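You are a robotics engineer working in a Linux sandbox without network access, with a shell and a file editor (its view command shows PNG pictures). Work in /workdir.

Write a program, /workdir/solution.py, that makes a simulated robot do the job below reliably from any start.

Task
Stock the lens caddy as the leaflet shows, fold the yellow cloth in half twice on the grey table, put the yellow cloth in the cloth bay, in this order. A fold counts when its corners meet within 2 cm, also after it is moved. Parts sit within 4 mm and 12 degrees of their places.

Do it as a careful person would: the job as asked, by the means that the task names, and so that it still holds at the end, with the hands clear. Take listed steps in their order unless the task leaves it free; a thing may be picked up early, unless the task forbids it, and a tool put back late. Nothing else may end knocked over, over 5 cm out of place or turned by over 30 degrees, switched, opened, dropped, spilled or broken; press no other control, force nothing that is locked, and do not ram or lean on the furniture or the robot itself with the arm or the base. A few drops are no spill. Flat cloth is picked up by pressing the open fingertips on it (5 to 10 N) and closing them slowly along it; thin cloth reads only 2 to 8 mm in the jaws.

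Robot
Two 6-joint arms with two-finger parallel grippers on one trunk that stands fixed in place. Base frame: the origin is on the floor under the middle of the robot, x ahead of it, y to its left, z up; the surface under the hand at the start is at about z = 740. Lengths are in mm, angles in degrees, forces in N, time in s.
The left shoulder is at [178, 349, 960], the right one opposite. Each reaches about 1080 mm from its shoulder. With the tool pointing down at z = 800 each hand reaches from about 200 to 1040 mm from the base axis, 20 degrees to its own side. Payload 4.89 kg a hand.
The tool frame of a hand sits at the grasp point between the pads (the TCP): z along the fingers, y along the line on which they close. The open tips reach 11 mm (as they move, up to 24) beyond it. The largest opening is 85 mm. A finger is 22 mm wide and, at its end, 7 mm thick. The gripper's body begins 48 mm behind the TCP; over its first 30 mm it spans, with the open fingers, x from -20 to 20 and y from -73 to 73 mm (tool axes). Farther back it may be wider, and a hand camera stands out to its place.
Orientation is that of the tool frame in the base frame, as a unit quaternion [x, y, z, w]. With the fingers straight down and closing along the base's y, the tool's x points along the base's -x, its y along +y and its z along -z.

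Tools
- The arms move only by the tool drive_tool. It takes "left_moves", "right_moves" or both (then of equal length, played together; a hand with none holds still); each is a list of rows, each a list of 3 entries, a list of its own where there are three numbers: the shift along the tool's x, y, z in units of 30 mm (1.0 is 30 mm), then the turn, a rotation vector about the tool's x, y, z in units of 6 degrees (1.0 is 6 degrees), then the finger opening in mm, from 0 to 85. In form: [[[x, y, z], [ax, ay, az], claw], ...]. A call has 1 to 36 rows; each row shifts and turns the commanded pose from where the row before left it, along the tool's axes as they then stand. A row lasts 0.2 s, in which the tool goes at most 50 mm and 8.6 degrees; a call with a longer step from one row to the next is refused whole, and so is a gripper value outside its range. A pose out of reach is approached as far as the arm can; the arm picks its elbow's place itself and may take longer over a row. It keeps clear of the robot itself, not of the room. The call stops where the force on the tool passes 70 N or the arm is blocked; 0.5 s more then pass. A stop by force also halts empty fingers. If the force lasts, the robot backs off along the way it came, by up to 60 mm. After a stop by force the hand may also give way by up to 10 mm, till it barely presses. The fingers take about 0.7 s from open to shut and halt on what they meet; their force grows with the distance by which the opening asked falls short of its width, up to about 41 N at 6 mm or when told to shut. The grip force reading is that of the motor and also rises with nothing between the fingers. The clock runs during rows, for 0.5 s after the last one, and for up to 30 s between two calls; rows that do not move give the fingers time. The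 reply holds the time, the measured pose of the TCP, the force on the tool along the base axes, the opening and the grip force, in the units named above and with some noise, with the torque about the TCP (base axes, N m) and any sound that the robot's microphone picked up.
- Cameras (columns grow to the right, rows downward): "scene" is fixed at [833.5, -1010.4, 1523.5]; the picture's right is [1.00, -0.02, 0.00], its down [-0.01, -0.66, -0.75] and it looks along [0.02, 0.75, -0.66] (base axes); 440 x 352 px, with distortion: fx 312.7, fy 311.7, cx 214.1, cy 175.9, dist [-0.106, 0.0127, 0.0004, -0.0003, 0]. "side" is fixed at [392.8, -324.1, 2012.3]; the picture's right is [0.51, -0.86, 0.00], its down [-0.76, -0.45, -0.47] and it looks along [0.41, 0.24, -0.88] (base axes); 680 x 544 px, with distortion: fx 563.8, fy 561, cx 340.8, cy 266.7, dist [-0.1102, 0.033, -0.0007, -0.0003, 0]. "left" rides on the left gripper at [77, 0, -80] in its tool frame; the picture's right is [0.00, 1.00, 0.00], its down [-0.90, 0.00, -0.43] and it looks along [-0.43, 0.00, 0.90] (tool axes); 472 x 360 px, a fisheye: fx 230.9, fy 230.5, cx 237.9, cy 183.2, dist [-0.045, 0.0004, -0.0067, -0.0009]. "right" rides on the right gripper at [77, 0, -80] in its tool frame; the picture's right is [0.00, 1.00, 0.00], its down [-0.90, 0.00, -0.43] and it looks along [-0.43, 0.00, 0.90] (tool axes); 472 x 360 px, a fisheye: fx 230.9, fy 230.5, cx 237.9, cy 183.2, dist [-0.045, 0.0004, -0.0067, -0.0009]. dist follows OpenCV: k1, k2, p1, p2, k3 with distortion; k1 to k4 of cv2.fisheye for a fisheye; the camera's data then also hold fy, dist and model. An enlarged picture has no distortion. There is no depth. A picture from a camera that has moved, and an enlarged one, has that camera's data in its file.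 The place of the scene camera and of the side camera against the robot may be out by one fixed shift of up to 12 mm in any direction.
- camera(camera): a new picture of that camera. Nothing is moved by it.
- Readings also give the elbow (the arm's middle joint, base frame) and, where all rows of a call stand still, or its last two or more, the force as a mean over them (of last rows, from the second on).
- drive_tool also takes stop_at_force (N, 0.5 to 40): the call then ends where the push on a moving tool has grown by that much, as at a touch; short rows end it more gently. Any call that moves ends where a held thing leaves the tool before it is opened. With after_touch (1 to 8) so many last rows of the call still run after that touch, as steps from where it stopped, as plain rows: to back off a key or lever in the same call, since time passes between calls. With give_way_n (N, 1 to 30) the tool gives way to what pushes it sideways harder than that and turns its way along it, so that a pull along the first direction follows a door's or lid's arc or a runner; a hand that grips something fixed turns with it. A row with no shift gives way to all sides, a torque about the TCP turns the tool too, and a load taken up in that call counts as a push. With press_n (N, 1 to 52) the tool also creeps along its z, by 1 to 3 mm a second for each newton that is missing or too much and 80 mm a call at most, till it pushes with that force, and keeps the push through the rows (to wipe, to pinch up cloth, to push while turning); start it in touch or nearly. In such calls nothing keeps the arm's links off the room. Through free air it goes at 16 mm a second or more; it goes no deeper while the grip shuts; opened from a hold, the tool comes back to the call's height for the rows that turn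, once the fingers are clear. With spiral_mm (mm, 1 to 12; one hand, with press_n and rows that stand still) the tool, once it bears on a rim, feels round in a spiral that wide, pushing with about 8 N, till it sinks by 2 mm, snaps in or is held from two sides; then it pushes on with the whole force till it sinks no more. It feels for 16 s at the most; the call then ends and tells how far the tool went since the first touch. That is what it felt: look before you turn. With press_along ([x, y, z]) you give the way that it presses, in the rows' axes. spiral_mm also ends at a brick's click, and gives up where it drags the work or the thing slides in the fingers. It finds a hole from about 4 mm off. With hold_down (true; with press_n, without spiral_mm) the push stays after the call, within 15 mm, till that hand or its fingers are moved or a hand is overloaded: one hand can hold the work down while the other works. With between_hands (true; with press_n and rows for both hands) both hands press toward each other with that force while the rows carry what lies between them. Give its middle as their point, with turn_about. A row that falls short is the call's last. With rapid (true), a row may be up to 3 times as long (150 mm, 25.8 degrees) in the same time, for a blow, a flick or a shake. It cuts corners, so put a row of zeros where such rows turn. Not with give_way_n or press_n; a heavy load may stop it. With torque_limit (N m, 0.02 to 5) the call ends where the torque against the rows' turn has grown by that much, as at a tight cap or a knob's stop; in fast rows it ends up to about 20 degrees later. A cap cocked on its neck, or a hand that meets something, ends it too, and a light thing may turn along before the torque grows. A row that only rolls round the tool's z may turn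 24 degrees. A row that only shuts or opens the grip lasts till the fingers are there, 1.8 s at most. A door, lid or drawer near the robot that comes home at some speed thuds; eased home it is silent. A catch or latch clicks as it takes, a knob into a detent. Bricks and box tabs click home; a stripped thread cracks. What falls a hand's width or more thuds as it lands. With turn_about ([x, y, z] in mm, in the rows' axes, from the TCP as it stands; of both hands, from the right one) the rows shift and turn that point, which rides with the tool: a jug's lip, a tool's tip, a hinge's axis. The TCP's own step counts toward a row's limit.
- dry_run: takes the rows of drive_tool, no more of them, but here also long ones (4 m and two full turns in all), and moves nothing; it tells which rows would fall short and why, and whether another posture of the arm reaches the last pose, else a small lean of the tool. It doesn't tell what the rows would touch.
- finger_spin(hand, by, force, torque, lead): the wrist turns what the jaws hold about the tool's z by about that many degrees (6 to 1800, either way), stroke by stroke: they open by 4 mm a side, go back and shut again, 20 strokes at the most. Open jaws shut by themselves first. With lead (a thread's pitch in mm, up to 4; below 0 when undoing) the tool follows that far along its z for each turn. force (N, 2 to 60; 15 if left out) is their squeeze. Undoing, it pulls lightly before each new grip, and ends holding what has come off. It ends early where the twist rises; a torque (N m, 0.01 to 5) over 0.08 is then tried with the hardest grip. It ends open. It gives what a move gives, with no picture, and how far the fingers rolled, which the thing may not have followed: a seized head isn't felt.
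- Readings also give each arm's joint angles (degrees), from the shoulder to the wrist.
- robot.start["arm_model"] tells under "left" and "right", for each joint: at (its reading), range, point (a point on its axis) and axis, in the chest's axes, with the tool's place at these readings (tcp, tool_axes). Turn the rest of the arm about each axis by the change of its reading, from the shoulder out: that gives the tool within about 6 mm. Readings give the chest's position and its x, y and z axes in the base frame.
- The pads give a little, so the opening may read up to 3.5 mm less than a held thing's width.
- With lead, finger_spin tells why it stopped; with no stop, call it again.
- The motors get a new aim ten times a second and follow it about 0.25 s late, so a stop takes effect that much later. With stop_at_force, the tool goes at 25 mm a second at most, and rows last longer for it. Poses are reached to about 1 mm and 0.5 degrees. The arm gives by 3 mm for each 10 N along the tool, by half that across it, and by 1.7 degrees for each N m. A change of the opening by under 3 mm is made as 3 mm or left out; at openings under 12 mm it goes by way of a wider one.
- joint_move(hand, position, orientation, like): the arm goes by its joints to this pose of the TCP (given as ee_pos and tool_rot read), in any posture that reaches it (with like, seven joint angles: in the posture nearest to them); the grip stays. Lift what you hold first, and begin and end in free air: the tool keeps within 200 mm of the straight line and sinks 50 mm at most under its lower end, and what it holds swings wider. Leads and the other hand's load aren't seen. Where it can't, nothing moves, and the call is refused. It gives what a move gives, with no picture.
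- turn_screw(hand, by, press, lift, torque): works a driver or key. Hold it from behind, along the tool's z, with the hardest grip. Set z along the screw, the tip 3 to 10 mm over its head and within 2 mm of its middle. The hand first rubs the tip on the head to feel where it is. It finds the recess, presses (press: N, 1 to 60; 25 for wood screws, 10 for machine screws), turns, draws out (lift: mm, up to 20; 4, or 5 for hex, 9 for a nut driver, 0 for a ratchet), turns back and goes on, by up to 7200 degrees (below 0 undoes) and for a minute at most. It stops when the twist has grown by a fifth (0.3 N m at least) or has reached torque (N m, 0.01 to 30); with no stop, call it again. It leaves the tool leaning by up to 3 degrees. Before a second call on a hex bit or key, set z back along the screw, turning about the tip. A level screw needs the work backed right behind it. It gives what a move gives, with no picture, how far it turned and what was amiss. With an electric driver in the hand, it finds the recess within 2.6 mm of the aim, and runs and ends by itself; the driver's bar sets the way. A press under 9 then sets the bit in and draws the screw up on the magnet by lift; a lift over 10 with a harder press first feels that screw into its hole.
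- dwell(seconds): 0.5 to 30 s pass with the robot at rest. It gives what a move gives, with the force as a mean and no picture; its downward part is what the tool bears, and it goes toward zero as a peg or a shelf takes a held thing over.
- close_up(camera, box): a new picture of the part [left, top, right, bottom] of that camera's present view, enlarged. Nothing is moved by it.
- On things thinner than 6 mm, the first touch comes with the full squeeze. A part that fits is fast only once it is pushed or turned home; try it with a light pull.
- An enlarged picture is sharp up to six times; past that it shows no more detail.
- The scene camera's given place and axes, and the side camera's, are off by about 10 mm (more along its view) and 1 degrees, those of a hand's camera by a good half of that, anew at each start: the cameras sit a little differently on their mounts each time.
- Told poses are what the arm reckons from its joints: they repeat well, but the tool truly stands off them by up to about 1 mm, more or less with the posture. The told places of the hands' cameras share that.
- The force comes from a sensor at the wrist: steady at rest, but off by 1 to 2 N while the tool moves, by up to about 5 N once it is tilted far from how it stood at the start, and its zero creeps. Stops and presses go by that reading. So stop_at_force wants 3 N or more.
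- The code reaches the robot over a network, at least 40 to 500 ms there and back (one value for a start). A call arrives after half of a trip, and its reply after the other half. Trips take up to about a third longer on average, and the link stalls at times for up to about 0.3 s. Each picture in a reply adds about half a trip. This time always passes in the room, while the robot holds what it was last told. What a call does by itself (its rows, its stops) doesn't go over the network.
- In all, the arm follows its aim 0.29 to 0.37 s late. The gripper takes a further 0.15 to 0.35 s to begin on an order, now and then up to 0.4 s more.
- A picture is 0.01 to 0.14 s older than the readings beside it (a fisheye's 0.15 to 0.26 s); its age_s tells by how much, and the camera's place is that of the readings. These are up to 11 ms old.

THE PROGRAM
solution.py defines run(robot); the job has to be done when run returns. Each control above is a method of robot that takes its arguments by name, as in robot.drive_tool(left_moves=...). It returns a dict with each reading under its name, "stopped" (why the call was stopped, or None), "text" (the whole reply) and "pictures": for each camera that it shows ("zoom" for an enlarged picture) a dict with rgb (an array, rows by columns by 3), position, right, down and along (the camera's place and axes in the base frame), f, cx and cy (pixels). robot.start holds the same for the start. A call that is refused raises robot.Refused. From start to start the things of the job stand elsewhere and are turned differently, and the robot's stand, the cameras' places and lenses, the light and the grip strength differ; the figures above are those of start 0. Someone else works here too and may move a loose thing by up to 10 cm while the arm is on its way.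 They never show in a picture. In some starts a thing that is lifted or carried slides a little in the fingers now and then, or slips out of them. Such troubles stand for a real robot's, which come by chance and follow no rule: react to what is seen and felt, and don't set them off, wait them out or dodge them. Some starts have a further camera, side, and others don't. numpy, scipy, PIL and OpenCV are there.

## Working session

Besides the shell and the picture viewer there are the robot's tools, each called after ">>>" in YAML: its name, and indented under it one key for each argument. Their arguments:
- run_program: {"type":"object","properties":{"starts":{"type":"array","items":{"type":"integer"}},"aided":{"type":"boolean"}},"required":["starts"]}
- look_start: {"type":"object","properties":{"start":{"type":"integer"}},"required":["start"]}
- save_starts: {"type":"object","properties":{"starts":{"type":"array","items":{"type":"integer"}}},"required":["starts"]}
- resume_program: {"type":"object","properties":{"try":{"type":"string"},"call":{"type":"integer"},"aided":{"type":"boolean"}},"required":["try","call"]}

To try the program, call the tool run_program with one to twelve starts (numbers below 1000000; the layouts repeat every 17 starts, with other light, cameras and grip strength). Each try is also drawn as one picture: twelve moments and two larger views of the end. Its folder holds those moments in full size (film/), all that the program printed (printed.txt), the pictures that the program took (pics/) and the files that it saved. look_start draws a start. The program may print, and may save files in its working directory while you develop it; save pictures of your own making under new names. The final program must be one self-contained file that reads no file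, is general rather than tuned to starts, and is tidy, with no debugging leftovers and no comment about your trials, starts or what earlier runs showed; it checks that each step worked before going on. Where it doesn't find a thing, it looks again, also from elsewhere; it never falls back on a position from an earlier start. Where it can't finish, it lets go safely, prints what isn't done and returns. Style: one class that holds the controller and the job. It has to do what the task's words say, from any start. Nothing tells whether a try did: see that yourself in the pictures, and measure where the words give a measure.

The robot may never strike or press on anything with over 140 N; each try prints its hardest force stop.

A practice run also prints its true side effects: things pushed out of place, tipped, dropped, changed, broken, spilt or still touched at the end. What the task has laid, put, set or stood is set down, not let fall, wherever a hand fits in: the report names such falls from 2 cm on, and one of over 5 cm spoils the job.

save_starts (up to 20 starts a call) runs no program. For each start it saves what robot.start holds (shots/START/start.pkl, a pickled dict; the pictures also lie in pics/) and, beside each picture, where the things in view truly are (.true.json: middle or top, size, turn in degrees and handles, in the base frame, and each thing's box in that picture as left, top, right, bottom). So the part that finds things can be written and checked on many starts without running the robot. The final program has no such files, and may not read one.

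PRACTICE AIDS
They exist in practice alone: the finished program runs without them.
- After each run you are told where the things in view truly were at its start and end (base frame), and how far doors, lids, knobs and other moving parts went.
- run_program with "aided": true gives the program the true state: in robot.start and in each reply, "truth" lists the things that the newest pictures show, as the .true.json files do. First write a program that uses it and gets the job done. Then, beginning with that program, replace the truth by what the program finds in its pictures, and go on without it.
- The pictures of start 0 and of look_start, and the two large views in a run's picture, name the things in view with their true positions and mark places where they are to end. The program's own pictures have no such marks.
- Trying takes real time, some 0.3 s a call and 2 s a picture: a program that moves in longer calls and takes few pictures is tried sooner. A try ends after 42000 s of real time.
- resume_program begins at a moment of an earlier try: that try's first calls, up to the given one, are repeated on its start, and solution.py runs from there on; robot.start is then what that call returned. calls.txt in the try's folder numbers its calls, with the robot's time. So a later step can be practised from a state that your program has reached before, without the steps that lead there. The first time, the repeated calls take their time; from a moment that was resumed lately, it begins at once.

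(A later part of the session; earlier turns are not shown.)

```bash
cd /workdir; for d in runs/04[6-9]_* runs/05*; do echo -n "$d "; stat -c %y $d/printed.txt | cut -c1-16 | tr '\n' ' '; tail -n1 $d/calls.txt | cut -c1-60; done; cat e21.py; cat replay.py
```

```text
runs/046_start60 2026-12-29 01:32 552 999.4 s drive_tool
runs/046_start61 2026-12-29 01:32 575 1256.9 s drive_tool
runs/046_start62 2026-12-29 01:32 671 1291.2 s drive_tool
runs/046_start63 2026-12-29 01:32 630 1223.0 s drive_tool
runs/046_start64 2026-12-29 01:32 532 953.6 s drive_tool
runs/046_start65 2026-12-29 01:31 603 1154.3 s drive_tool
runs/046_start66 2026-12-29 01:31 583 1181.3 s drive_tool
runs/046_start67 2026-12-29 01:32 587 1308.2 s drive_tool
runs/046_start68 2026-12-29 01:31 686 1290.4 s drive_tool
runs/046_start69 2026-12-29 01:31 619 1273.4 s drive_tool
runs/046_start70 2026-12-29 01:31 644 1189.9 s drive_tool
runs/046_start71 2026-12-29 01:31 601 1171.3 s drive_tool
runs/047_start72 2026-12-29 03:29 577 1106.8 s drive_tool
runs/047_start73 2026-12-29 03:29 1046 2292.9 s drive_tool
runs/047_start74 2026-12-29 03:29 545 1271.5 s drive_tool
runs/047_start75 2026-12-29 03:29 760 1505.0 s drive_tool
runs/047_start76 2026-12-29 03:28 812 1573.5 s drive_tool
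runs/047_start77 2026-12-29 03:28 793 1510.5 s drive_tool
runs/047_start78 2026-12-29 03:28 495 972.0 s drive_tool
runs/047_start79 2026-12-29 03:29 581 1009.9 s drive_tool
runs/047_start80 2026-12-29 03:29 713 1412.6 s drive_tool
runs/047_start81 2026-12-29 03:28 632 1244.4 s drive_tool
runs/047_start82 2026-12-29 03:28 458 1017.5 s drive_tool
runs/047_start83 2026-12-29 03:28 843 1718.4 s drive_tool
runs/048_start84 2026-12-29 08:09 800 1795.2 s drive_tool
runs/048_start85 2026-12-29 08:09 508 1030.2 s drive_tool
runs/048_start86 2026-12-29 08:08 482 1099.1 s drive_tool
runs/048_start87 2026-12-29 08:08 655 1595.5 s drive_tool
runs/048_start88 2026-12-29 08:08 549 1233.7 s drive_tool
runs/048_start89 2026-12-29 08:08 495 895.0 s drive_tool
runs/048_start90 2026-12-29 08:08 686 1408.0 s drive_tool
runs/048_start91 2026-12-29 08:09 558 1080.3 s drive_tool
runs/048_start92 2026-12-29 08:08 496 979.2 s drive_tool
runs/048_start93 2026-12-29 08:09 631 1290.8 s drive_tool
runs/048_start94 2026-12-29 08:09 601 1230.9 s drive_tool
runs/048_start95 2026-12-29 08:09 510 1144.2 s drive_tool
runs/049_start100 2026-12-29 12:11 492 1015.8 s drive_tool
runs/049_start101 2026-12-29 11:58 489 945.8 s drive_tool
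runs/049_start102 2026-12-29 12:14 566 1139.6 s drive_tool
runs/049_start103 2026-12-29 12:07 474 979.3 s drive_tool
runs/049_start104 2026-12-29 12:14 467 1141.5 s drive_tool
runs/049_start105 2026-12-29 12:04 448 940.7 s drive_tool
runs/049_start106 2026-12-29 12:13 572 1110.8 s drive_tool
runs/049_start107 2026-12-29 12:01 452 850.1 s drive_tool
runs/049_start96 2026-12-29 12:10 539 1101.2 s drive_tool
runs/049_start97 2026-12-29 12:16 473 1052.9 s drive_tool
runs/049_start98 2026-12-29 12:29 817 1727.7 s drive_tool
runs/049_start99 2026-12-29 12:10 477 980.0 s drive_tool
runs/051_start108 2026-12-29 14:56 909 1910.0 s drive_tool
runs/051_start109 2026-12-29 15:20 707 1638.7 s drive_tool
runs/051_start110 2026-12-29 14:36 683 1307.1 s drive_tool
runs/051_start111 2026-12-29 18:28 1673 3876.8 s drive_tool
runs/051_start112 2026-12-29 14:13 477 888.3 s drive_tool
runs/051_start113 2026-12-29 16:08 1051 2033.7 s drive_tool
runs/051_start114 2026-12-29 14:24 491 1017.8 s drive_tool
runs/051_start115 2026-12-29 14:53 666 1285.0 s drive_tool
runs/051_start116 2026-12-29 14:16 445 886.8 s drive_tool
runs/051_start117 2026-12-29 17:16 1265 2770.9 s drive_tool
runs/051_start118 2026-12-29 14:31 500 1140.6 s drive_tool
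runs/051_start119 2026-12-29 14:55 680 1365.7 s drive_tool
def main(s):
    import time
    t0 = time.time()
    Job.dev_late = lambda s: time.time() - t0 > 6600
    Job.dev_splay = 0.15
    def step(s, step):
        Job.dev_shots = ('shut', 'placed', 'drawn') if s.folds == 2 else ()
        if step.__name__ in ('fold', 'stow'): s.save()
    Job.dev_step = step
    KEEP.extend('folds open_heading leaflet'.split())
    s.prepare(); s.stock_caddy(); s.check_stock(); s.note('STOCKED', len(s.stocked), s.now['time_s'])
    for _ in range(5):
        try: s.fold_and_stow(); s.note('DONE'); s.pairs('DONE'); s.shot('done', s.in_caddy(BAY_MIDDLE), 300); s.check_stock(); break
        except Job.Unfinished as e: s.note('UNFINISHED', e)
        except Exception:
            import traceback; s.note('CRASH', traceback.format_exc())
            if s.pinched: s.unpinch(False)
            if s.clamped: s.give_up()
        if s.dev_late(): break
    s.clear_hands()
    s.note('END', s.undone())
"""Offline access to the pictures of an unaided run."""
import json,glob,pickle,os,re,sys,numpy as np,cv2
src=''.join(open(f).read() for f in sorted(glob.glob('/workdir/src/[0-9]*.py')))+open('/workdir/src/dev.py').read()
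exec(src)
Job.note=lambda s,*a,**k: print(*[np.round(x,2).tolist() if isinstance(x,(np.ndarray,float)) else x for x in a]) if getattr(s,'loud',0) else None
Job.keep=lambda s,*a:None
for n in 'cl pairs dev_held dev_peek dev_free dev_side dev_step'.split(): setattr(Job,n,lambda s,*a,**k:None)
class R:
    class Refused(Exception): pass
def job(run):
    S=int(run.split('start')[1]); r=R(); r.start=pickle.load(open('/workdir/shots/%d/start.pkl'%S,'rb')); r.seen={}
    j=Job(r); j.run='/workdir/runs/'+run; j.S=S
    seen={}
    for f in glob.glob('/workdir/shots/%d/pics/*.true.json'%S):
        for t in json.load(open(f))['things']: seen[t['name']]=t
    j.seen=seen
    tb=seen['grey table']; tc=np.array(tb.get('top',tb.get('centre')))[:2]; j.table=np.array([tc-[242,585],tc+[242,585]])
    cd=seen['lens caddy']; j.caddy=np.r_[cd['centre'][:2],TABLE_Z],j.turn(cd['yaw'])
    j.files={int(os.path.basename(f).split('_')[0]):f for f in glob.glob(j.run+'/pics/*.png') if not os.path.basename(f).startswith('000')}
    f=j.run+'/mount.pkl'
    if os.path.exists(f): j.mount,j.caddy=pickle.load(open(f,'rb'))
    else:
        nums=sorted(j.files); z=[n for n in nums if 'zoom' in j.files[n]]
        first=z[0]; left=[n for n in nums if n>=first][:8]
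        cal(j,'left',left)
        best=None
        later=[n for n in nums if n>left[-1]][:24]
        # the right hand's views: those aimed at the foam from a mirrored set of poses
        r0=[n for n in later if aimed(j,n)]
        cal(j,'right',r0[:8]); pickle.dump((j.mount,j.caddy),open(f,'wb'))
    return j
def raw(j,n):
    f=j.files[n]; p=json.load(open(f[:-4]+'.json')); p={k:np.array(v) if isinstance(v,list) else v for k,v in p.items()}
    p['rgb']=np.ascontiguousarray(cv2.imread(f)[...,::-1]); return p
def aimed(j,n):
    p=j.mounted(raw(j,n),np.zeros(6)); u=j.project(p,j.foam_corners()); H,W=p['rgb'].shape[:2]
    return 'zoom' in j.files[n] and np.ptp(u,axis=0).max()>0.7*max(H,W) and (u>-40).all() and (u<[W+40,H+40]).all() or 'right' in j.files[n]
def pic(j,n,hand,opening=85.0):
    p=raw(j,n); L=j.lens[hand]
    A=np.array([p[k] for k in('right','down','along')]).T; B=np.array([L[k] for k in('right','down','along')]).T
    rot=Rotation.from_matrix(A@np.linalg.inv(B)); pose=j.pose_of(hand,p['position']-rot.apply(CAMERA_PLACE),rot)
    j.skews[hand]=[]
    out=j.develop(hand,p,pose,opening); out['pose']=pose; return out
def cal(j,hand,nums):
    matches=[]
    for n in nums:
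        p=pic(j,n,hand); body,q=j.fit_caddy(p,26)
        if q>0.55: matches.append(j.match(p,j.caddy_shape,body,1.0))
    slack=[20,20,0,0,0,5,1,1,1,.12,.12,.12]
    body,q=j.solve(matches,j.caddy,slack)
    matches=[j.match(j.mounted(m['picture'],j.mount[hand]),j.caddy_shape,body,1.0) for m in matches]
    body,q=j.solve(matches,body,slack); print('cal',j.S,hand,nums,len(matches),round(q,2),j.mount[hand].round(2),(body[0]-j.caddy[0]).round(1)); j.caddy=body
def draw(j,p,shape,body):
    im=p['rgb'].copy(); pts,_,patches=shape(p,body)
    for u in j.project(p,body[0]+body[1].apply(pts)):
        if np.abs(u).max()<5000: cv2.circle(im,(int(u[0]*16),int(u[1]*16)),14,(255,0,255),-1,cv2.LINE_AA,4)
    for pts in patches.values():
        for u in j.project(p,body[0]+body[1].apply(pts)): cv2.circle(im,(int(u[0]),int(u[1])),1,(0,255,0),-1)
    return im
def tiles(ims,cols,w,out='/tmp/a.png'):
    o=[]
    for im in ims:
        if im.ndim==2: im=np.dstack([im]*3)
        s=w/max(im.shape[:2]); im=cv2.resize(np.ascontiguousarray(im).astype(np.uint8),None,fx=s,fy=s,interpolation=cv2.INTER_CUBIC if s>1 else cv2.INTER_AREA)
        o.append(cv2.copyMakeBorder(im,0,w-im.shape[0],0,w-im.shape[1],0))
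    while len(o)%cols: o.append(o[0]*0)
    cv2.imwrite(out,np.vstack([np.hstack(o[i:i+cols]) for i in range(0,len(o),cols)])[...,::-1])
```

```bash
cd /workdir; cat src/70_spread.py src/dev.py; cat t113.py
```

```text
    # ------------------------------------------------------- spreading the cloth

    @staticmethod
    def footprint(*corners):
        """Points all over a shape that is symmetric about the x axis, from the corners of one half."""
        return np.array([[x, share * y, 0] for first, second in zip(corners, corners[1:])
                         for x, y in np.linspace(first, second, 6) for share in np.linspace(-1, 1, 7)])

    def corner_holds(self, cloth, pairs):
        """Places by which the crumpled cloth could be taken up, one each or else two, and how much they promise."""
        corners = self.vertices(cloth)
        for corner in corners:
            corner["used"] = any(np.linalg.norm(place[:2] - corner["place"]) < 60 for place in self.released)
        holds = [(0.12 + 0.3 * corner["trust"] - abs(corner["angle"] - 70) / 600 - 0.3 * corner["used"],
                  [corner["place"]]) for corner in corners]
        ends = [(corner, dict(place=end, trust=0.0, clean=0.0, used=False))
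                for corner in corners for end in corner["ends"]]
        for one, other in [*combinations(corners, 2), *ends] if pairs else ():
            span = np.linalg.norm(one["place"] - other["place"])
            straight = np.abs(self.mapped(cloth, "depth", np.linspace(one["place"], other["place"], 20))).max() < 16
            value = 0.2 * (one["trust"] + other["trust"]) + 0.15 * (one["clean"] + other["clean"])
            value += 0.25 * min(1.0, span / (CLOTH - 15)) - 0.6 * (one["used"] and other["used"])
            if span < 1.14 * CLOTH:
                value += 0.3 * one["trust"] * other["trust"] + 0.12 * straight
            if span > 135:
                holds.append((value, [one["place"], other["place"]]))
        self.note("corners", *[(c["place"].astype(int).tolist(), int(c["angle"]), round(float(c["clean"]), 1), round(float(c["trust"]), 1), self.dev_trust(c)) for c in corners])
        return holds

    def edge_holds(self, cloth):
        """The sides of a roughly square cloth as holds. The near one can't be drawn in over the table's edge."""
        return [(2 - 0.15 * min(3.0, self.flaw(cloth, side)) - 0.9 * (rank == 0), list(side))
                for rank, side in enumerate(self.sides(cloth))]

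    def plan_hold(self, cloth, places):
        """The cost of pinching these places, the poses, and the heading behind which the cloth trails."""
        middle = np.mean(places, 0)
        way = self.unit(middle - cloth["middle"][:2] + [12, 0])
        if len(places) == 1:
            choices = [{"right": places[0]}, {"left": places[0]}]
        else:
            line = self.unit(places[0] - places[1])
            way = way - (way @ line) * line
            choices = [dict(zip(HANDS, order)) for order in (places, places[::-1])
                       if (order[0] - order[1]) @ [0, 1] > -0.3 * np.linalg.norm(order[0] - order[1])]
        plans = []
        for choice in choices:
            options = {hand: self.corner_options(hand, cloth, place, 0.15 * self.unit(middle - place) - way)
                       for hand, place in choice.items()}
            cost, poses = self.easiest(options, (0, HOVER), ARM_GAP + PINCH / 2)
            if len(choice) > 1:
                cost += abs(self.wrap(self.heading(choice["left"] - choice["right"]) - 100)) / 4
                cost += 40 * (self.wrap(self.heading(choice["left"] - choice["right"]) - self.heading(way)) < 0)
            plans.append((cost + 30 * ("right" not in choice), poses, self.heading(way)))
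        return min(plans, key=lambda plan: plan[0])

    def off_line(self, heading, wanted):
        """How far the line from the right hand to the left would be from a wanted one, at this heading."""
        return abs(heading + self.wrap(90 * self.pinched["left"]["side"] + self.facing, 90) - self.facing - wanted)

    def lay_spread(self):
        """Lays the cloth that hangs between both hands, over the table's edge if they face that way."""
        span = self.hold()[1]
        if self.pinched["left"]["side"] > 0:
            return self.lay_over_edge(np.interp(span, [200, 280], [235, 200]), span / 2 + 35, WORKPLACE)
        return self.lay(CLOTH, span / 2 + 25, lambda heading: self.off_line(heading, 90) / 1.5)

    def shake_out(self, cloth):
        """Takes the cloth up by its best corners and lays it out anew; returns the place near which it then lies."""
        # Small, and no larger than before two hands last laid it: it is doubled up and has to hang from one corner.
        doubled = cloth["area"] < min(0.45, self.last_area + 0.04) or self.folds == 2
        holds = self.corner_holds(cloth, not doubled) + (self.edge_holds(cloth) if cloth["area"] > 0.75 else [])
        holds = [(value + self.chance.normal(0, 0.04), places) for value, places in holds]
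        self.folds = self.tries = 0
        best, poses = -np.inf, None
        for value, places in sorted(holds, key=lambda hold: -hold[0]):
            if value > best + 0.02:
                cost, *plan = self.plan_hold(cloth, places)
                self.note("hold", value, cost, *[place.round() for place in places])
                if value - cost / 400 > best:
                    best, (poses, heading), anchor = value - cost / 400, plan, np.mean(places, 0)
        if poses is None:
            raise self.Unfinished("the cloth lies out of reach")
        laid = False
        if self.pinch(cloth, poses, heading, PINCH, anchor if len(poses) > 1 else None):
            middle, span = self.hold()
            self.cl("taken")
            over = np.r_[(middle[:2] + cloth["middle"][:2]) / 2, TABLE_Z + 1.2 * CLOTH]
            if len(poses) == 1:
                laid = (self.bring((over, heading, 0), step=30.0)
                        and self.lay(1.3 * CLOTH, 20, lambda heading: abs(self.wrap(heading + 90)) / 3))
            else:
                square = min(heading + np.arange(-180, 181, 5), key=lambda heading: self.off_line(heading, 90))
                laid = (self.bring((over - 100 * UP, heading, span), (over, square, span), step=30.0, rest=3)
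                        and self.stretch(1.36 * CLOTH) and self.dev_hang() and self.lay_spread())
        if not self.pinched:
            return cloth["middle"]
        self.note("laid", laid, *[self.width(hand) for hand in self.pinched])
        if laid:
            self.released, self.missed = [self.tips(hand) for hand in self.pinched], []
            self.last_area = cloth["area"] if len(poses) > 1 else 0.0
        return self.unpinch(True) - self.turn(self.facing).apply([120 * laid, 0, 0])

    @staticmethod
    def rectangle(cloth):
        """The sides, as vectors, of the least rectangle round the cloth; the short one first."""
        corners = cv2.boxPoints(cv2.minAreaRect(cloth["outline"].astype(np.float32))).astype(float)
        return sorted(np.diff(corners[:3], axis=0), key=np.linalg.norm)

    def sides(self, cloth):
        """The sides between the cloth's four outermost points, the nearest first; each has its left end first."""
        short, long = (self.unit(way) for way in self.rectangle(cloth))
        reach = cloth["outline"] @ np.array([short - long, short + long, long - short, -long - short]).T
        corners = np.array([cloth["outline"][far > far.max() - 1.5].mean(0) for far in reach.T])
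        sides = [side[np.argsort(-side[:, 1])] for side in np.stack([corners, np.roll(corners, 1, 0)], 1)]
        return sorted(sides, key=lambda side: side[:, 0].mean())

    def inward(self, cloth, side):
        """The way that leads from a side straight into the cloth."""
        way = self.unit(side[0] - side[1])[::-1] * [1, -1]
        return way * np.sign(way @ (cloth["middle"][:2] - side[0]))

    @staticmethod
    def bluntness(points, corner, ways):
        """By how much the points near a corner fall short of the square one that they span along two outward ways."""
        reach = points[np.linalg.norm(points - corner, axis=1) < 45] @ np.transpose(ways)
        return reach.max(0).sum() - reach.sum(1).max()

    def flaw(self, cloth, side):
        """How unlike a flat edge of the cloth, with both corners out, a side is. Up to 1 it will do."""
        line, inward = np.linspace(*side, 41), self.inward(cloth, side)
        band = line[3:-3, None] + np.arange(7, 25, 2)[:, None] * inward
        raised = self.mapped(cloth, "height", band) - np.percentile(cloth["height"][cloth["depth"] > 10], 20)
        flaws = (abs(np.linalg.norm(side[0] - side[1]) - 0.985 * CLOTH) / 11,
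                 max(self.bluntness(cloth["outline"], end, [-inward, self.unit(end - line[20])]) for end in side) / 14,
                 np.percentile(raised, 80) / 5.5,
                 np.abs(self.mapped(cloth, "depth", line)).max() / 14,
                 np.percentile(self.mapped(cloth, "rough", band), 95) / 0.025)
        self.dev_side(side, flaws)
        return max(flaws)

    def curl(self, cloth, side):
        """How high the folded cloth stands at that end of a side where its own corners lie."""
        corner = side[np.argmax(side @ self.turn(self.open_heading).apply(AROUND[0])[:2])]
        near = np.linalg.norm(cloth["grid"][..., :2] - corner, axis=-1) < 18
        return np.median(cloth["height"][near & (cloth["depth"] > 0)])

    # DEV ONLY
    logf = None
    count = 0
    def note(self, *a, picture=None, shape=None, body=None, image=None, marks=None):
        import time
        if Job.logf is None:
            Job.logf = open("log.txt", "w"); Job.t0 = time.time()
        def f(x):
            if isinstance(x, (float, np.floating)): return "%.2f" % x
            if isinstance(x, np.ndarray): return str(np.round(x.astype(float), 1).tolist()).replace(" ", "")
            return str(x)
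        tag = ""
        if picture is not None or image is not None:
            Job.count += 1; tag = "n%03d" % Job.count
            im = image if image is not None else picture["rgb"].copy()
            im = np.ascontiguousarray(im)
            if shape is not None and body is not None:
                pts, _, _ = shape(picture, body)
                for u in self.project(picture, body[0] + body[1].apply(pts)):
                    if np.abs(u).max() < 5000: cv2.circle(im, (int(u[0] * 16), int(u[1] * 16)), 10, (255, 0, 255), -1, cv2.LINE_AA, 4)
            if marks is not None:
                for u in self.project(picture, np.asarray(marks, float).reshape(-1, 3)):
                    if np.abs(u).max() < 5000: cv2.circle(im, (int(u[0]), int(u[1])), 3, (255, 0, 0), 1)
            cv2.imwrite(tag + "_" + str(a[0]).replace(" ", "_")[:20] + ".jpg", im[..., ::-1], [1, 92])
        print("%5.0f %6.1f c%d" % (time.time() - Job.t0, self.now["time_s"], getattr(self.robot, "calls", 0)), tag, *map(f, a), file=Job.logf, flush=True)
    def keep(self, name, data):
        import pickle
        def slim(x):
            if isinstance(x, dict): return {k: slim(v) for k, v in x.items() if k not in ("tone", "hsv", "open") and not isinstance(k, tuple)}
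            if isinstance(x, (list, tuple)): return [slim(v) for v in x]
            return x
        Job.count += 1
        pickle.dump(slim(data), open("k%03d_%s.pkl" % (Job.count, name), "wb"))
    def truth(self, name):
        return getattr(self.robot, "seen", {}).get(name)


class Counted:
    def __init__(s, r):
        s.r, s.calls, s.start, s.Refused, s.seen = r, 0, r.start, r.Refused, {}
        s.take(r.start)
    def take(s, out):
        for t in out.get("truth") or []:
            old = s.seen.get(t["name"])
            if old and t["name"] == "lens caddy" and getattr(s, "job", None) and (np.abs(np.subtract(t["centre"], old["centre"])).max() > 0.9 or abs(t["yaw"] - old["yaw"]) > 0.9):
                s.job.note("CADDY MOVED", np.subtract(t["centre"], old["centre"]), t["yaw"] - old["yaw"], *[np.array(out.get(h + k, [0])) for h in HANDS for k in ("_ee_pos", "_gripper_width", "_force")])
            s.seen[t["name"]] = t
    def __getattr__(s, k):
        def call(**kw):
            s.calls += 1; out = getattr(s.r, k)(**kw); s.take(out); return out
        return call



def _cl(s, tag=''):
    c = s.truth('yellow cloth')
    if not c: return None
    q = np.array(c['own_corners'])
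    s.note('CL', tag, q.astype(int).tolist(), c['top_z'], c['lies_open'], 'sides', np.linalg.norm(q - np.roll(q, 1, 0), axis=1).round(), 'diag', np.linalg.norm(q[:2] - q[2:], axis=1).round())
    return q
def _shot(s, tag, centre, size=420, cams=('scene', 'side')):
    for cam in cams:
        c = s.robot.start['pictures'].get(cam)
        if c is None: continue
        c = s.mounted(c, np.zeros(6)); u = s.project(c, np.array(centre, float)); k = size / 2 * c['f'] / np.linalg.norm(centre - c['eye'])
        H, W = c['rgb'].shape[:2]
        try: r = s.robot.close_up(camera=cam, box=[int(max(0, u[0] - k)), int(max(0, u[1] - k)), int(min(W, u[0] + k)), int(min(H, u[1] + k))])
        except s.robot.Refused: continue
        s.note(tag + '_' + cam, image=r['pictures']['zoom']['rgb'])
def _hang(s): s.cl('hang'); s.note('widths', s.width('left'), s.width('right')); return True
Job.cl, Job.shot, Job.dev_hang, Job.dev_laid = _cl, _shot, _hang, lambda s: s.cl('laid')
def _setup(s):
    tb = s.truth('grey table'); tc = np.array(tb.get('top', tb.get('centre')))[:2]
    s.table = np.array([tc - [242, 585], tc + [242, 585]]); cd = s.truth('lens caddy')
    s.caddy = np.r_[cd['centre'][:2], TABLE_Z], s.turn(cd['yaw'])
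    s.parts = {n: (np.r_[s.truth(n)['centre'][:2], TABLE_Z], Rotation.identity()) for n in PARTS if s.truth(n)}
    s.leaflet = np.r_[tc + [47, -370], TABLE_Z]; s.map_room()
Job.dev_setup = _setup
def _tq(s): return np.array(s.truth('yellow cloth')['own_corners'], float)
def _shake(s, way, amp, n, rows=1):
    out = {}
    for h in s.pinched:
        d = s.attitude(s.pose(h)).inv().apply(np.array(way, float) * amp) / 30
        row = lambda k: [(k * d / rows).tolist(), [0, 0, 0], 0.0]
        out[h] = [row(.5)] * rows + ([row(-1)] * rows + [row(1)] * rows) * n + [row(-.5)] * rows + [row(0)] * 6
    s.drive(out, rapid=True)
def _flip(s):
    s.facing += 180; s.pinched = {h: (-side, tw - 180, p) for h, (side, tw, p) in s.pinched.items()}
def _view(s, tag):
    c = s.see_cloth(np.array(s.truth('yellow cloth')['centre'])); return c, s.cl('STATE ' + tag)
Job.tq, Job.dev_shake, Job.dev_flip, Job.view = _tq, _shake, _flip, _view
KEEP = 'pinched facing opening mount skews grey table caddy parts stocked free clutter heap'.split()
def _save(s, **more):
    s.now = s.robot.dwell(seconds=0.5)
    import pickle
    pickle.dump({**{k: getattr(s, k) for k in KEEP}, **more}, open('state_%.1f.pkl' % s.now['time_s'], 'wb')); s.note('SAVED')
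def _load(s):
    import pickle, glob
    fs = sorted(f for dt in (0, -.1, -.2, -.3, -.4, -.5, -.6, -.7, -.8, -.9, -1.0) for f in glob.glob('/workdir/runs/*_start%d/state_%.1f.pkl' % (s.S, s.robot.t0 + dt)))
    if not fs: return False
    for k, v in pickle.load(open(fs[-1], 'rb')).items(): setattr(s, k, v)
    s.note('LOADED', fs[-1]); return True
Job.save, Job.load = _save, _load
def _free(s, corners):
    q = s.cl('look'); s.note('free corners', *corners, 'err', *[(q[np.linalg.norm(q[:, :2] - c, axis=1).argmin()] - np.r_[c, 740]) for c in corners])
Job.dev_free = _free
Job.dev_tag = ''
def _trust(s, corner):
    return int(np.linalg.norm(s.tq()[:, :2] - corner['place'], axis=1).min()) if s.truth('yellow cloth') else -1
Job.dev_trust = _trust
def _pairs(s, tag):
    if not s.truth('yellow cloth'): return
    q = s.tq(); d = np.linalg.norm(q[:, None] - q, axis=-1)
    s.note('PAIRS', tag, 'ab %d cd %d | ad %d bc %d | ac %d bd %d' % (d[0, 1], d[2, 3], d[0, 3], d[1, 2], d[0, 2], d[1, 3]))
Job.pairs = _pairs
Job.dev_scoop, Job.dev_lever, Job.dev_limit = 55.0, 50.0, 1e9
Job.dev_late = lambda s: s.now['time_s'] > s.dev_limit
Job.dev_splay, Job.dev_iron, Job.dev_grip, Job.dev_step = 0.25, 3.0, (32.0, 10, 1), lambda s, step: step
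def _held(s, name, picture, body, foot, upright):
    t = s.truth(name)
    if not t: return
    mid = s.height(name) / 2 * UP
    s.note('HELD', name, 'true-prior', np.array(t['centre']) - foot - upright.apply(mid), 'true-fit', np.array(t['centre']) - body[0] - body[1].apply(mid), 'tilt true', t.get('tilt'), 'prior', s.tilt((foot, upright)), 'fit', s.tilt(body))
Job.dev_held = _held
Job.dev_press, Job.dev_speed, Job.dev_leans, Job.dev_aside, Job.dev_shots = 4, 8.0, (40, 35, 30), 15.0, ()
def _peek(s, tag):
    if tag in s.dev_shots or 'all' in s.dev_shots:
        for h in HANDS:
            if np.abs(s.pose(h) - HOME[h]).max() > 50:
                p = s.look(h); s.note(tag + '_' + h, image=p['rgb']); mid = s.tips(h)
        s.shot(tag, mid + [40, 0, 0], 380, ('scene',))
    s.cl(tag); s.pairs(tag)
Job.dev_peek = _peek
def _side(s, side, flaws):
    if s.truth('yellow cloth'): s.note('SIDE', side, np.array(flaws), 'true', np.linalg.norm(s.tq()[None, :, :2] - side[:, None], axis=-1).min(1))
def _free(s, corners, misses, shifts):
    if not s.truth('yellow cloth'): return s.note('free corners', s.folds, 'blunt', np.array(misses), 'shifts', shifts)
    q = s.tq(); s.note('free corners', s.folds, 'blunt', np.array(misses), 'shifts', shifts, 'err', *[(q[np.argsort(np.linalg.norm(q[:, :2] - c, axis=1))[:1 + s.folds]] - np.r_[c, 740]) for c in corners])
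Job.dev_side, Job.dev_free = _side, _free
import glob,re,json,numpy as np
from scipy.spatial.transform import Rotation
for f in sorted(glob.glob('runs/04[78]_start*/log.txt')):
    L=open(f).read().split('\n'); idx=[i for i,l in enumerate(L) if 'STEP stow' in l]
    if not idx: continue
    i=idx[-1]; rows=[]
    st=[l for l in L[:i] if 'CL STATE' in l][-2:]
    line=[l for l in L[i:] if ' stow ' in l and 'array' in l]
    if not line: continue
    m=re.search(r'\(array\(\[([^\]]*)\]\), (?:np.float64\()?([-\d.]+)',line[0]); end=np.array([float(x) for x in m.group(1).split(',')]); h=float(m.group(2))
    q=lambda l: np.array(json.loads(re.search(r'\[\[.*?\]\]',l).group(0)),float)
    q0=q(st[0]); order=np.argsort(q0[:,2]+1e-3*q(st[1])[:,2])
    print(f[5:16],'heading',round(h),[l.split('clamped')[1] for l in L[i:] if 'clamped' in l][:1])
    print('   folded ',(q0[order]-np.r_[q0[:,:2].mean(0),741]).round().astype(int).tolist())
    for l in L[i:]:
        m=re.search(r'CL (placed|opened|drawn|STATE|wall)',l)
        if m and m.group(1)!='wall':
            r=Rotation.from_euler('z',-h,degrees=True).apply(q(l)[order]-np.r_[end[:2],745]); print('   %-7s'%m.group(1),r.round().astype(int).tolist())
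            if m.group(1)=='STATE': break
```

```bash
cd /workdir; cat t111.py t112.py t110.py t109.py; ls runs/051_start109 runs/051_start109/film; cat src/20_camera.py | sed -n 1,120p
```

```text
from replay import *
import sys
S=int(sys.argv[1]); j=job('051_start%d'%S)
lo=int(sys.argv[2]); hi=int(sys.argv[3]) if len(sys.argv)>3 else 99999
ims=[]; last=None
for n in sorted(x for x in j.files if lo<=x<=hi and 'zoom' in j.files[x]):
    p=raw(j,n); im=p['rgb'].copy(); hsv=cv2.cvtColor(im,cv2.COLOR_RGB2HSV)
    if ((hsv[...,0]>17)&(hsv[...,0]<35)&(hsv[...,1]>90)).mean()<0.04: continue
    e=p['position']
    if e[2]>1020 and last is not None and last[2]>1020 and np.abs(e-last)[[0,2]].max()<25 and 50<abs(e[1]-last[1])<70: continue
    last=e
    cv2.putText(im,str(n),(5,25),0,0.9,(255,0,0),2); ims.append(im)
print(len(ims),max(j.files))
tiles(ims[-int(sys.argv[4]) if len(sys.argv)>4 else 0:],7 if len(ims)>24 else 6,280 if len(ims)>24 else 320)
from replay import *
import sys
S=int(sys.argv[1]); j=job('051_start%d'%S)
ims=[]; N=sorted(j.files)
for a,n in zip(N,N[1:]):
    if n!=a+1 or 'zoom' in j.files[a] or 'zoom' not in j.files[n]: continue
    p=raw(j,n); im=p['rgb'].copy(); hsv=cv2.cvtColor(im,cv2.COLOR_RGB2HSV)
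    if ((hsv[...,0]>17)&(hsv[...,0]<35)&(hsv[...,1]>90)).mean()<0.04 or p['position'][2]<1020: continue
    cv2.putText(im,str(n),(5,45),0,1.6,(255,0,0),3); ims.append(im)
print(len(ims)); tiles(ims,10,196)
from t103 import *
import time
L=pickle.load(open('looks.pkl','rb'))
j.loud=0
for f,k,q,z in [x for x in L if 830<x[3]<900][8:14]:
    n=int(re.search(r'k(\d+)_',f).group(1)); d,ps=load(f); hand=ps[0]['hand']; n0=n-2*(hand=='right')
    fs=[f.replace('k%03d'%n,'k%03d'%(n0+2*i)) for i in range(6)]
    if not all(map(os.path.exists,fs)): continue
    D=[load(x) for x in fs]; it=iter(D)
    j.look=lambda hand,*a: next(it)[1][0]
    g=np.array([D[0][0]['guess'],D[1][0]['guess']])
    held=np.array([[-15.,(g[0]-g[1])[1]/2,0],[-15.,-(g[0]-g[1])[1]/2,0]])
    j.table[0][0]=g[:,0].mean()-15-TRAILING; j.station=(np.array([0,g[:,1].mean(),0]),0.0,0.0)
    j.folds=1; j.open_heading=90 if hand=='left' else 270; j.steps=[]
    j.carry=lambda *s,**o: print('  carry',s[-1][0].round(1),round(s[-1][1],1)) or True
    print(f,hand,q.round().tolist()); print(j.bring_corners_together(held))
# fold 1 and the tab
fs=sorted(glob.glob('runs/048_start84/k*_free.pkl')); D=[load(x) for x in fs]; it=iter(D)
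j.look=lambda hand,*a: next(it)[1][0]
d,ps=load('runs/048_start84/k164_cloth.pkl'); j.ground=lambda x:740.; c=j.trace(ps[0],d['low'],d['high']); side=j.sides(c)[0]
j.table[0][0]=side[:,0].mean()+20; cor=j.tab_corners(c,side); print(cor)
j.folds=0; j.station=(np.array([0,cor[:,1].mean(),0]),0.0,0.0)
print(j.bring_corners_together(cor-[j.table[0][0],cor[:,1].mean(),740]+[GAP,0,0]))
j=job('049_start98'); name='spare lens'
ps=[pic(j,n,'left') for n in (174,176,178)]
mark=ps[0]['pose'][:3]+j.attitude(ps[0]['pose']).apply(280*SIGHT+CAMERA_PLACE)
t=time.time(); s,b=j.fit_fallen(name,ps,mark); print(s,b[0].round(),b[1].apply(UP).round(2),time.time()-t)
print(j.fit_fallen(name,[],mark))
from t103 import *
for f,m,q in pickle.load(open('twofold.pkl','rb')):
    if not 725<q[:,2].min()<760: continue
    d,ps=load(f); p=ps[0]
    j.caddy=(np.array([5000,0,740.]),j.caddy[1]); z=744 if np.mean(j.coloured(p,'blue'))>0.15 else 740
    j.ground=lambda x: z
    c=j.trace(p,d['low'],d['high'])
    if c is None: continue
    c['height']=j.relief(ps,c['grid'])
    j.open_heading=j.heading(q.mean(0)-c['middle'])+np.random.uniform(-15,15); j.folds=2
    print(f[5:21],z,'true',round(m),'gape',round(j.gape(c)),'misfit',round(j.misfit(c),2),'low',q[:,2].min()-z-2)
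runs/051_start109:
calls.txt
film
film.png
mount.pkl
pics
printed.txt
solution.py

runs/051_start109/film:
00_0s.png
01_41s.png
02_110s.png
03_169s.png
04_268s.png
05_374s.png
06_582s.png
07_798s.png
08_983s.png
09_1160s.png
10_1437s.png
11_1639s.png
    # ----------------------------------------------------------------- cameras

    @staticmethod
    def project(picture, points):
        """The pixels at which a picture shows these points."""
        seen = (np.asarray(points, float) - picture["eye"]) @ picture["axes"]
        if picture.get("model") == "fisheye":
            aside = np.maximum(np.hypot(seen[..., 0], seen[..., 1]), 1e-9)
            angle = np.minimum(np.arctan2(aside, seen[..., 2]), 1.4)
            scale = angle * np.polyval(np.r_[picture["dist"][::-1], 1.0], angle ** 2) / aside
        else:
            scale = 1 / np.maximum(seen[..., 2], 1e-3)
        focal = np.array([picture["f"], picture.get("fy", picture["f"])])
        return seen[..., :2] * scale[..., None] * focal + [picture["cx"], picture["cy"]]

    @staticmethod
    def sample(image, pixels, outside=0.0):
        """The image's values at these pixels."""
        flat = np.clip(pixels.reshape(-1, 2), -9, 9999).astype(np.float32)
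        grid = np.resize(flat, (len(flat) // 1000 + 1, 1000, 2))
        values = cv2.remap(np.asarray(image, np.float32), grid, None, cv2.INTER_LINEAR,
                           borderValue=(outside,) * 4)
        return values.reshape(-1, *image.shape[2:])[:len(flat)].reshape(*pixels.shape[:-1], *image.shape[2:])

    @staticmethod
    def mounted(picture, mount):
        """The picture with its camera put right by the mount's shift and turn."""
        u, _, v = np.linalg.svd(np.array([picture["right"], picture["down"], picture["along"]]).T)
        axes = u @ v
        return dict(picture, eye=picture["position"] + axes @ mount[:3],
                    axes=axes @ Rotation.from_rotvec(mount[3:], degrees=True).as_matrix())

    def camera_at(self, hand, pose):
        """The hand's camera, without a picture, as it stands at a pose."""
        rotation = self.attitude(pose)
        told = {key: rotation.apply(self.lens[hand][key]) for key in ("position", "right", "down", "along")}
        told["position"] += pose[:3]
        return self.mounted({**self.lens[hand], **told}, self.mount[hand])

    def look(self, hand, points=None):
        """A new picture from a hand's camera, enlarged to the points if any are given."""
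        pose = self.pose(hand)
        box = None
        if points is not None:
            pixels = self.project(self.camera_at(hand, pose), points).reshape(-1, 2)
            low = np.maximum(pixels.min(0) - 3, 0)
            high = np.minimum(pixels.max(0) + 3, self.lens[hand]["rgb"].shape[1::-1])
            if 20 < (high - low).min() and (high - low).max() < 300:
                box = [int(edge) for edge in np.r_[low, high]]
        if box:
            picture = self.robot.close_up(camera=hand, box=box)["pictures"]["zoom"]
        else:
            picture = self.robot.camera(camera=hand)["pictures"][hand]
        return self.develop(hand, picture, pose, self.width(hand))

    def develop(self, hand, picture, pose, opening):
        """Adds to a picture its true camera, what the fingers hide, and colours set by the table's grey."""
        self.skews[hand].append(picture["position"] - pose[:3] - self.attitude(pose).apply(CAMERA_PLACE))
        position = picture["position"] - np.median(self.skews[hand], 0)
        picture = self.mounted(dict(picture, hand=hand, position=position, opening=opening), self.mount[hand])
        rgb = picture["rgb"].astype(np.float32)
        hidden = np.zeros(rgb.shape[:2], np.uint8)
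        if picture.get("model") == "fisheye":
            rows, columns = np.indices(hidden.shape)
            hidden[np.hypot(columns - picture["cx"], rows - picture["cy"]) > 0.99 * picture["f"]] = 1
        margin = 1.5 if self.mount[hand].any() else 6.0
        boxes = self.hand_boxes(opening)[:9]
        boxes[3, 0, 1], boxes[7, 1, 1] = max(boxes[3, 0, 1], 10), min(boxes[7, 1, 1], -10)
        boxes[8, 1, 2] = -55
        for low, high in boxes:
            corners = np.stack(np.meshgrid(*np.linspace(low - margin, high + margin, 4).T), -1).reshape(-1, 3)
            pixels = self.project(picture, pose[:3] + self.attitude(pose).apply(corners))
            cv2.fillConvexPoly(hidden, cv2.convexHull(np.clip(pixels, -3000, 3000).astype(np.int32)), 1)
        picture["open"] = 1.0 - hidden
        shown = rgb[hidden == 0]
        grey = shown[(np.ptp(shown, axis=1) < 0.2 * shown.max(1)) & (shown @ [1, -1.84, 1] > 0) & (shown.max(1) < 250)]
        if len(grey) > 500:
            grey = grey[grey.sum(1) > 0.6 * np.percentile(grey.sum(1), 90)]
            self.grey[hand] = np.maximum(np.median(grey, 0), 30)
        picture["tone"] = cv2.GaussianBlur(rgb, (0, 0), 0.7) / self.grey[hand].astype(np.float32)
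        picture["hsv"] = cv2.cvtColor(picture["tone"], cv2.COLOR_RGB2HSV)
        return picture

    def coloured(self, picture, colour):
        """Which pixels show this colour."""
        hue, saturation, value = np.moveaxis(picture["hsv"], -1, 0)
        if colour in COLOURS:
            first, last, pale, dark = COLOURS[colour]
            sheen = np.clip((value - 0.85) / 0.15, 0, 1) * (colour == "yellow")
            tinted = (hue - first) % 360 < last - first + 14 * sheen
            return tinted & (saturation > pale - 0.2 * sheen) & (value > dark)
        if colour == "black":
            return value < 0.47
        if colour == "dusky":
            return (value < 0.34) | self.coloured(picture, "violet")
        if colour == "brown":
            return (value < 0.85) & (saturation < 0.55)
        if colour in ("white", "steel"):
            return (saturation < 0.25) & (value > 0.25)
        return value > -1

    @staticmethod
    def plane(low, high, pitch, z):
        """A level grid of points, indexed by x and then by y."""
        x, y = np.meshgrid(np.arange(low[0], high[0], pitch), np.arange(low[1], high[1], pitch), indexing="ij")
        return np.stack([x, y, np.full(x.shape, float(z))], -1)

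    def share(self, pictures, images, grid):
        """The mean of an image per picture over the pictures that show each grid point, and their count."""
        total, count = np.zeros(grid.shape[:-1]), np.zeros(grid.shape[:-1])
        for picture, image in zip(pictures, images):
            pixels = self.project(picture, grid)
            shown = self.sample(picture["open"], pixels) > 0.99
            total += shown * self.sample(image, pixels)
            count += shown
        return total / np.maximum(count, 1), count

    def viewpoint(self, hand, point, distance, yaw, lean=0.0):
        """The pose at which the camera sees the point from that far, clear of the fingers, or None.
```

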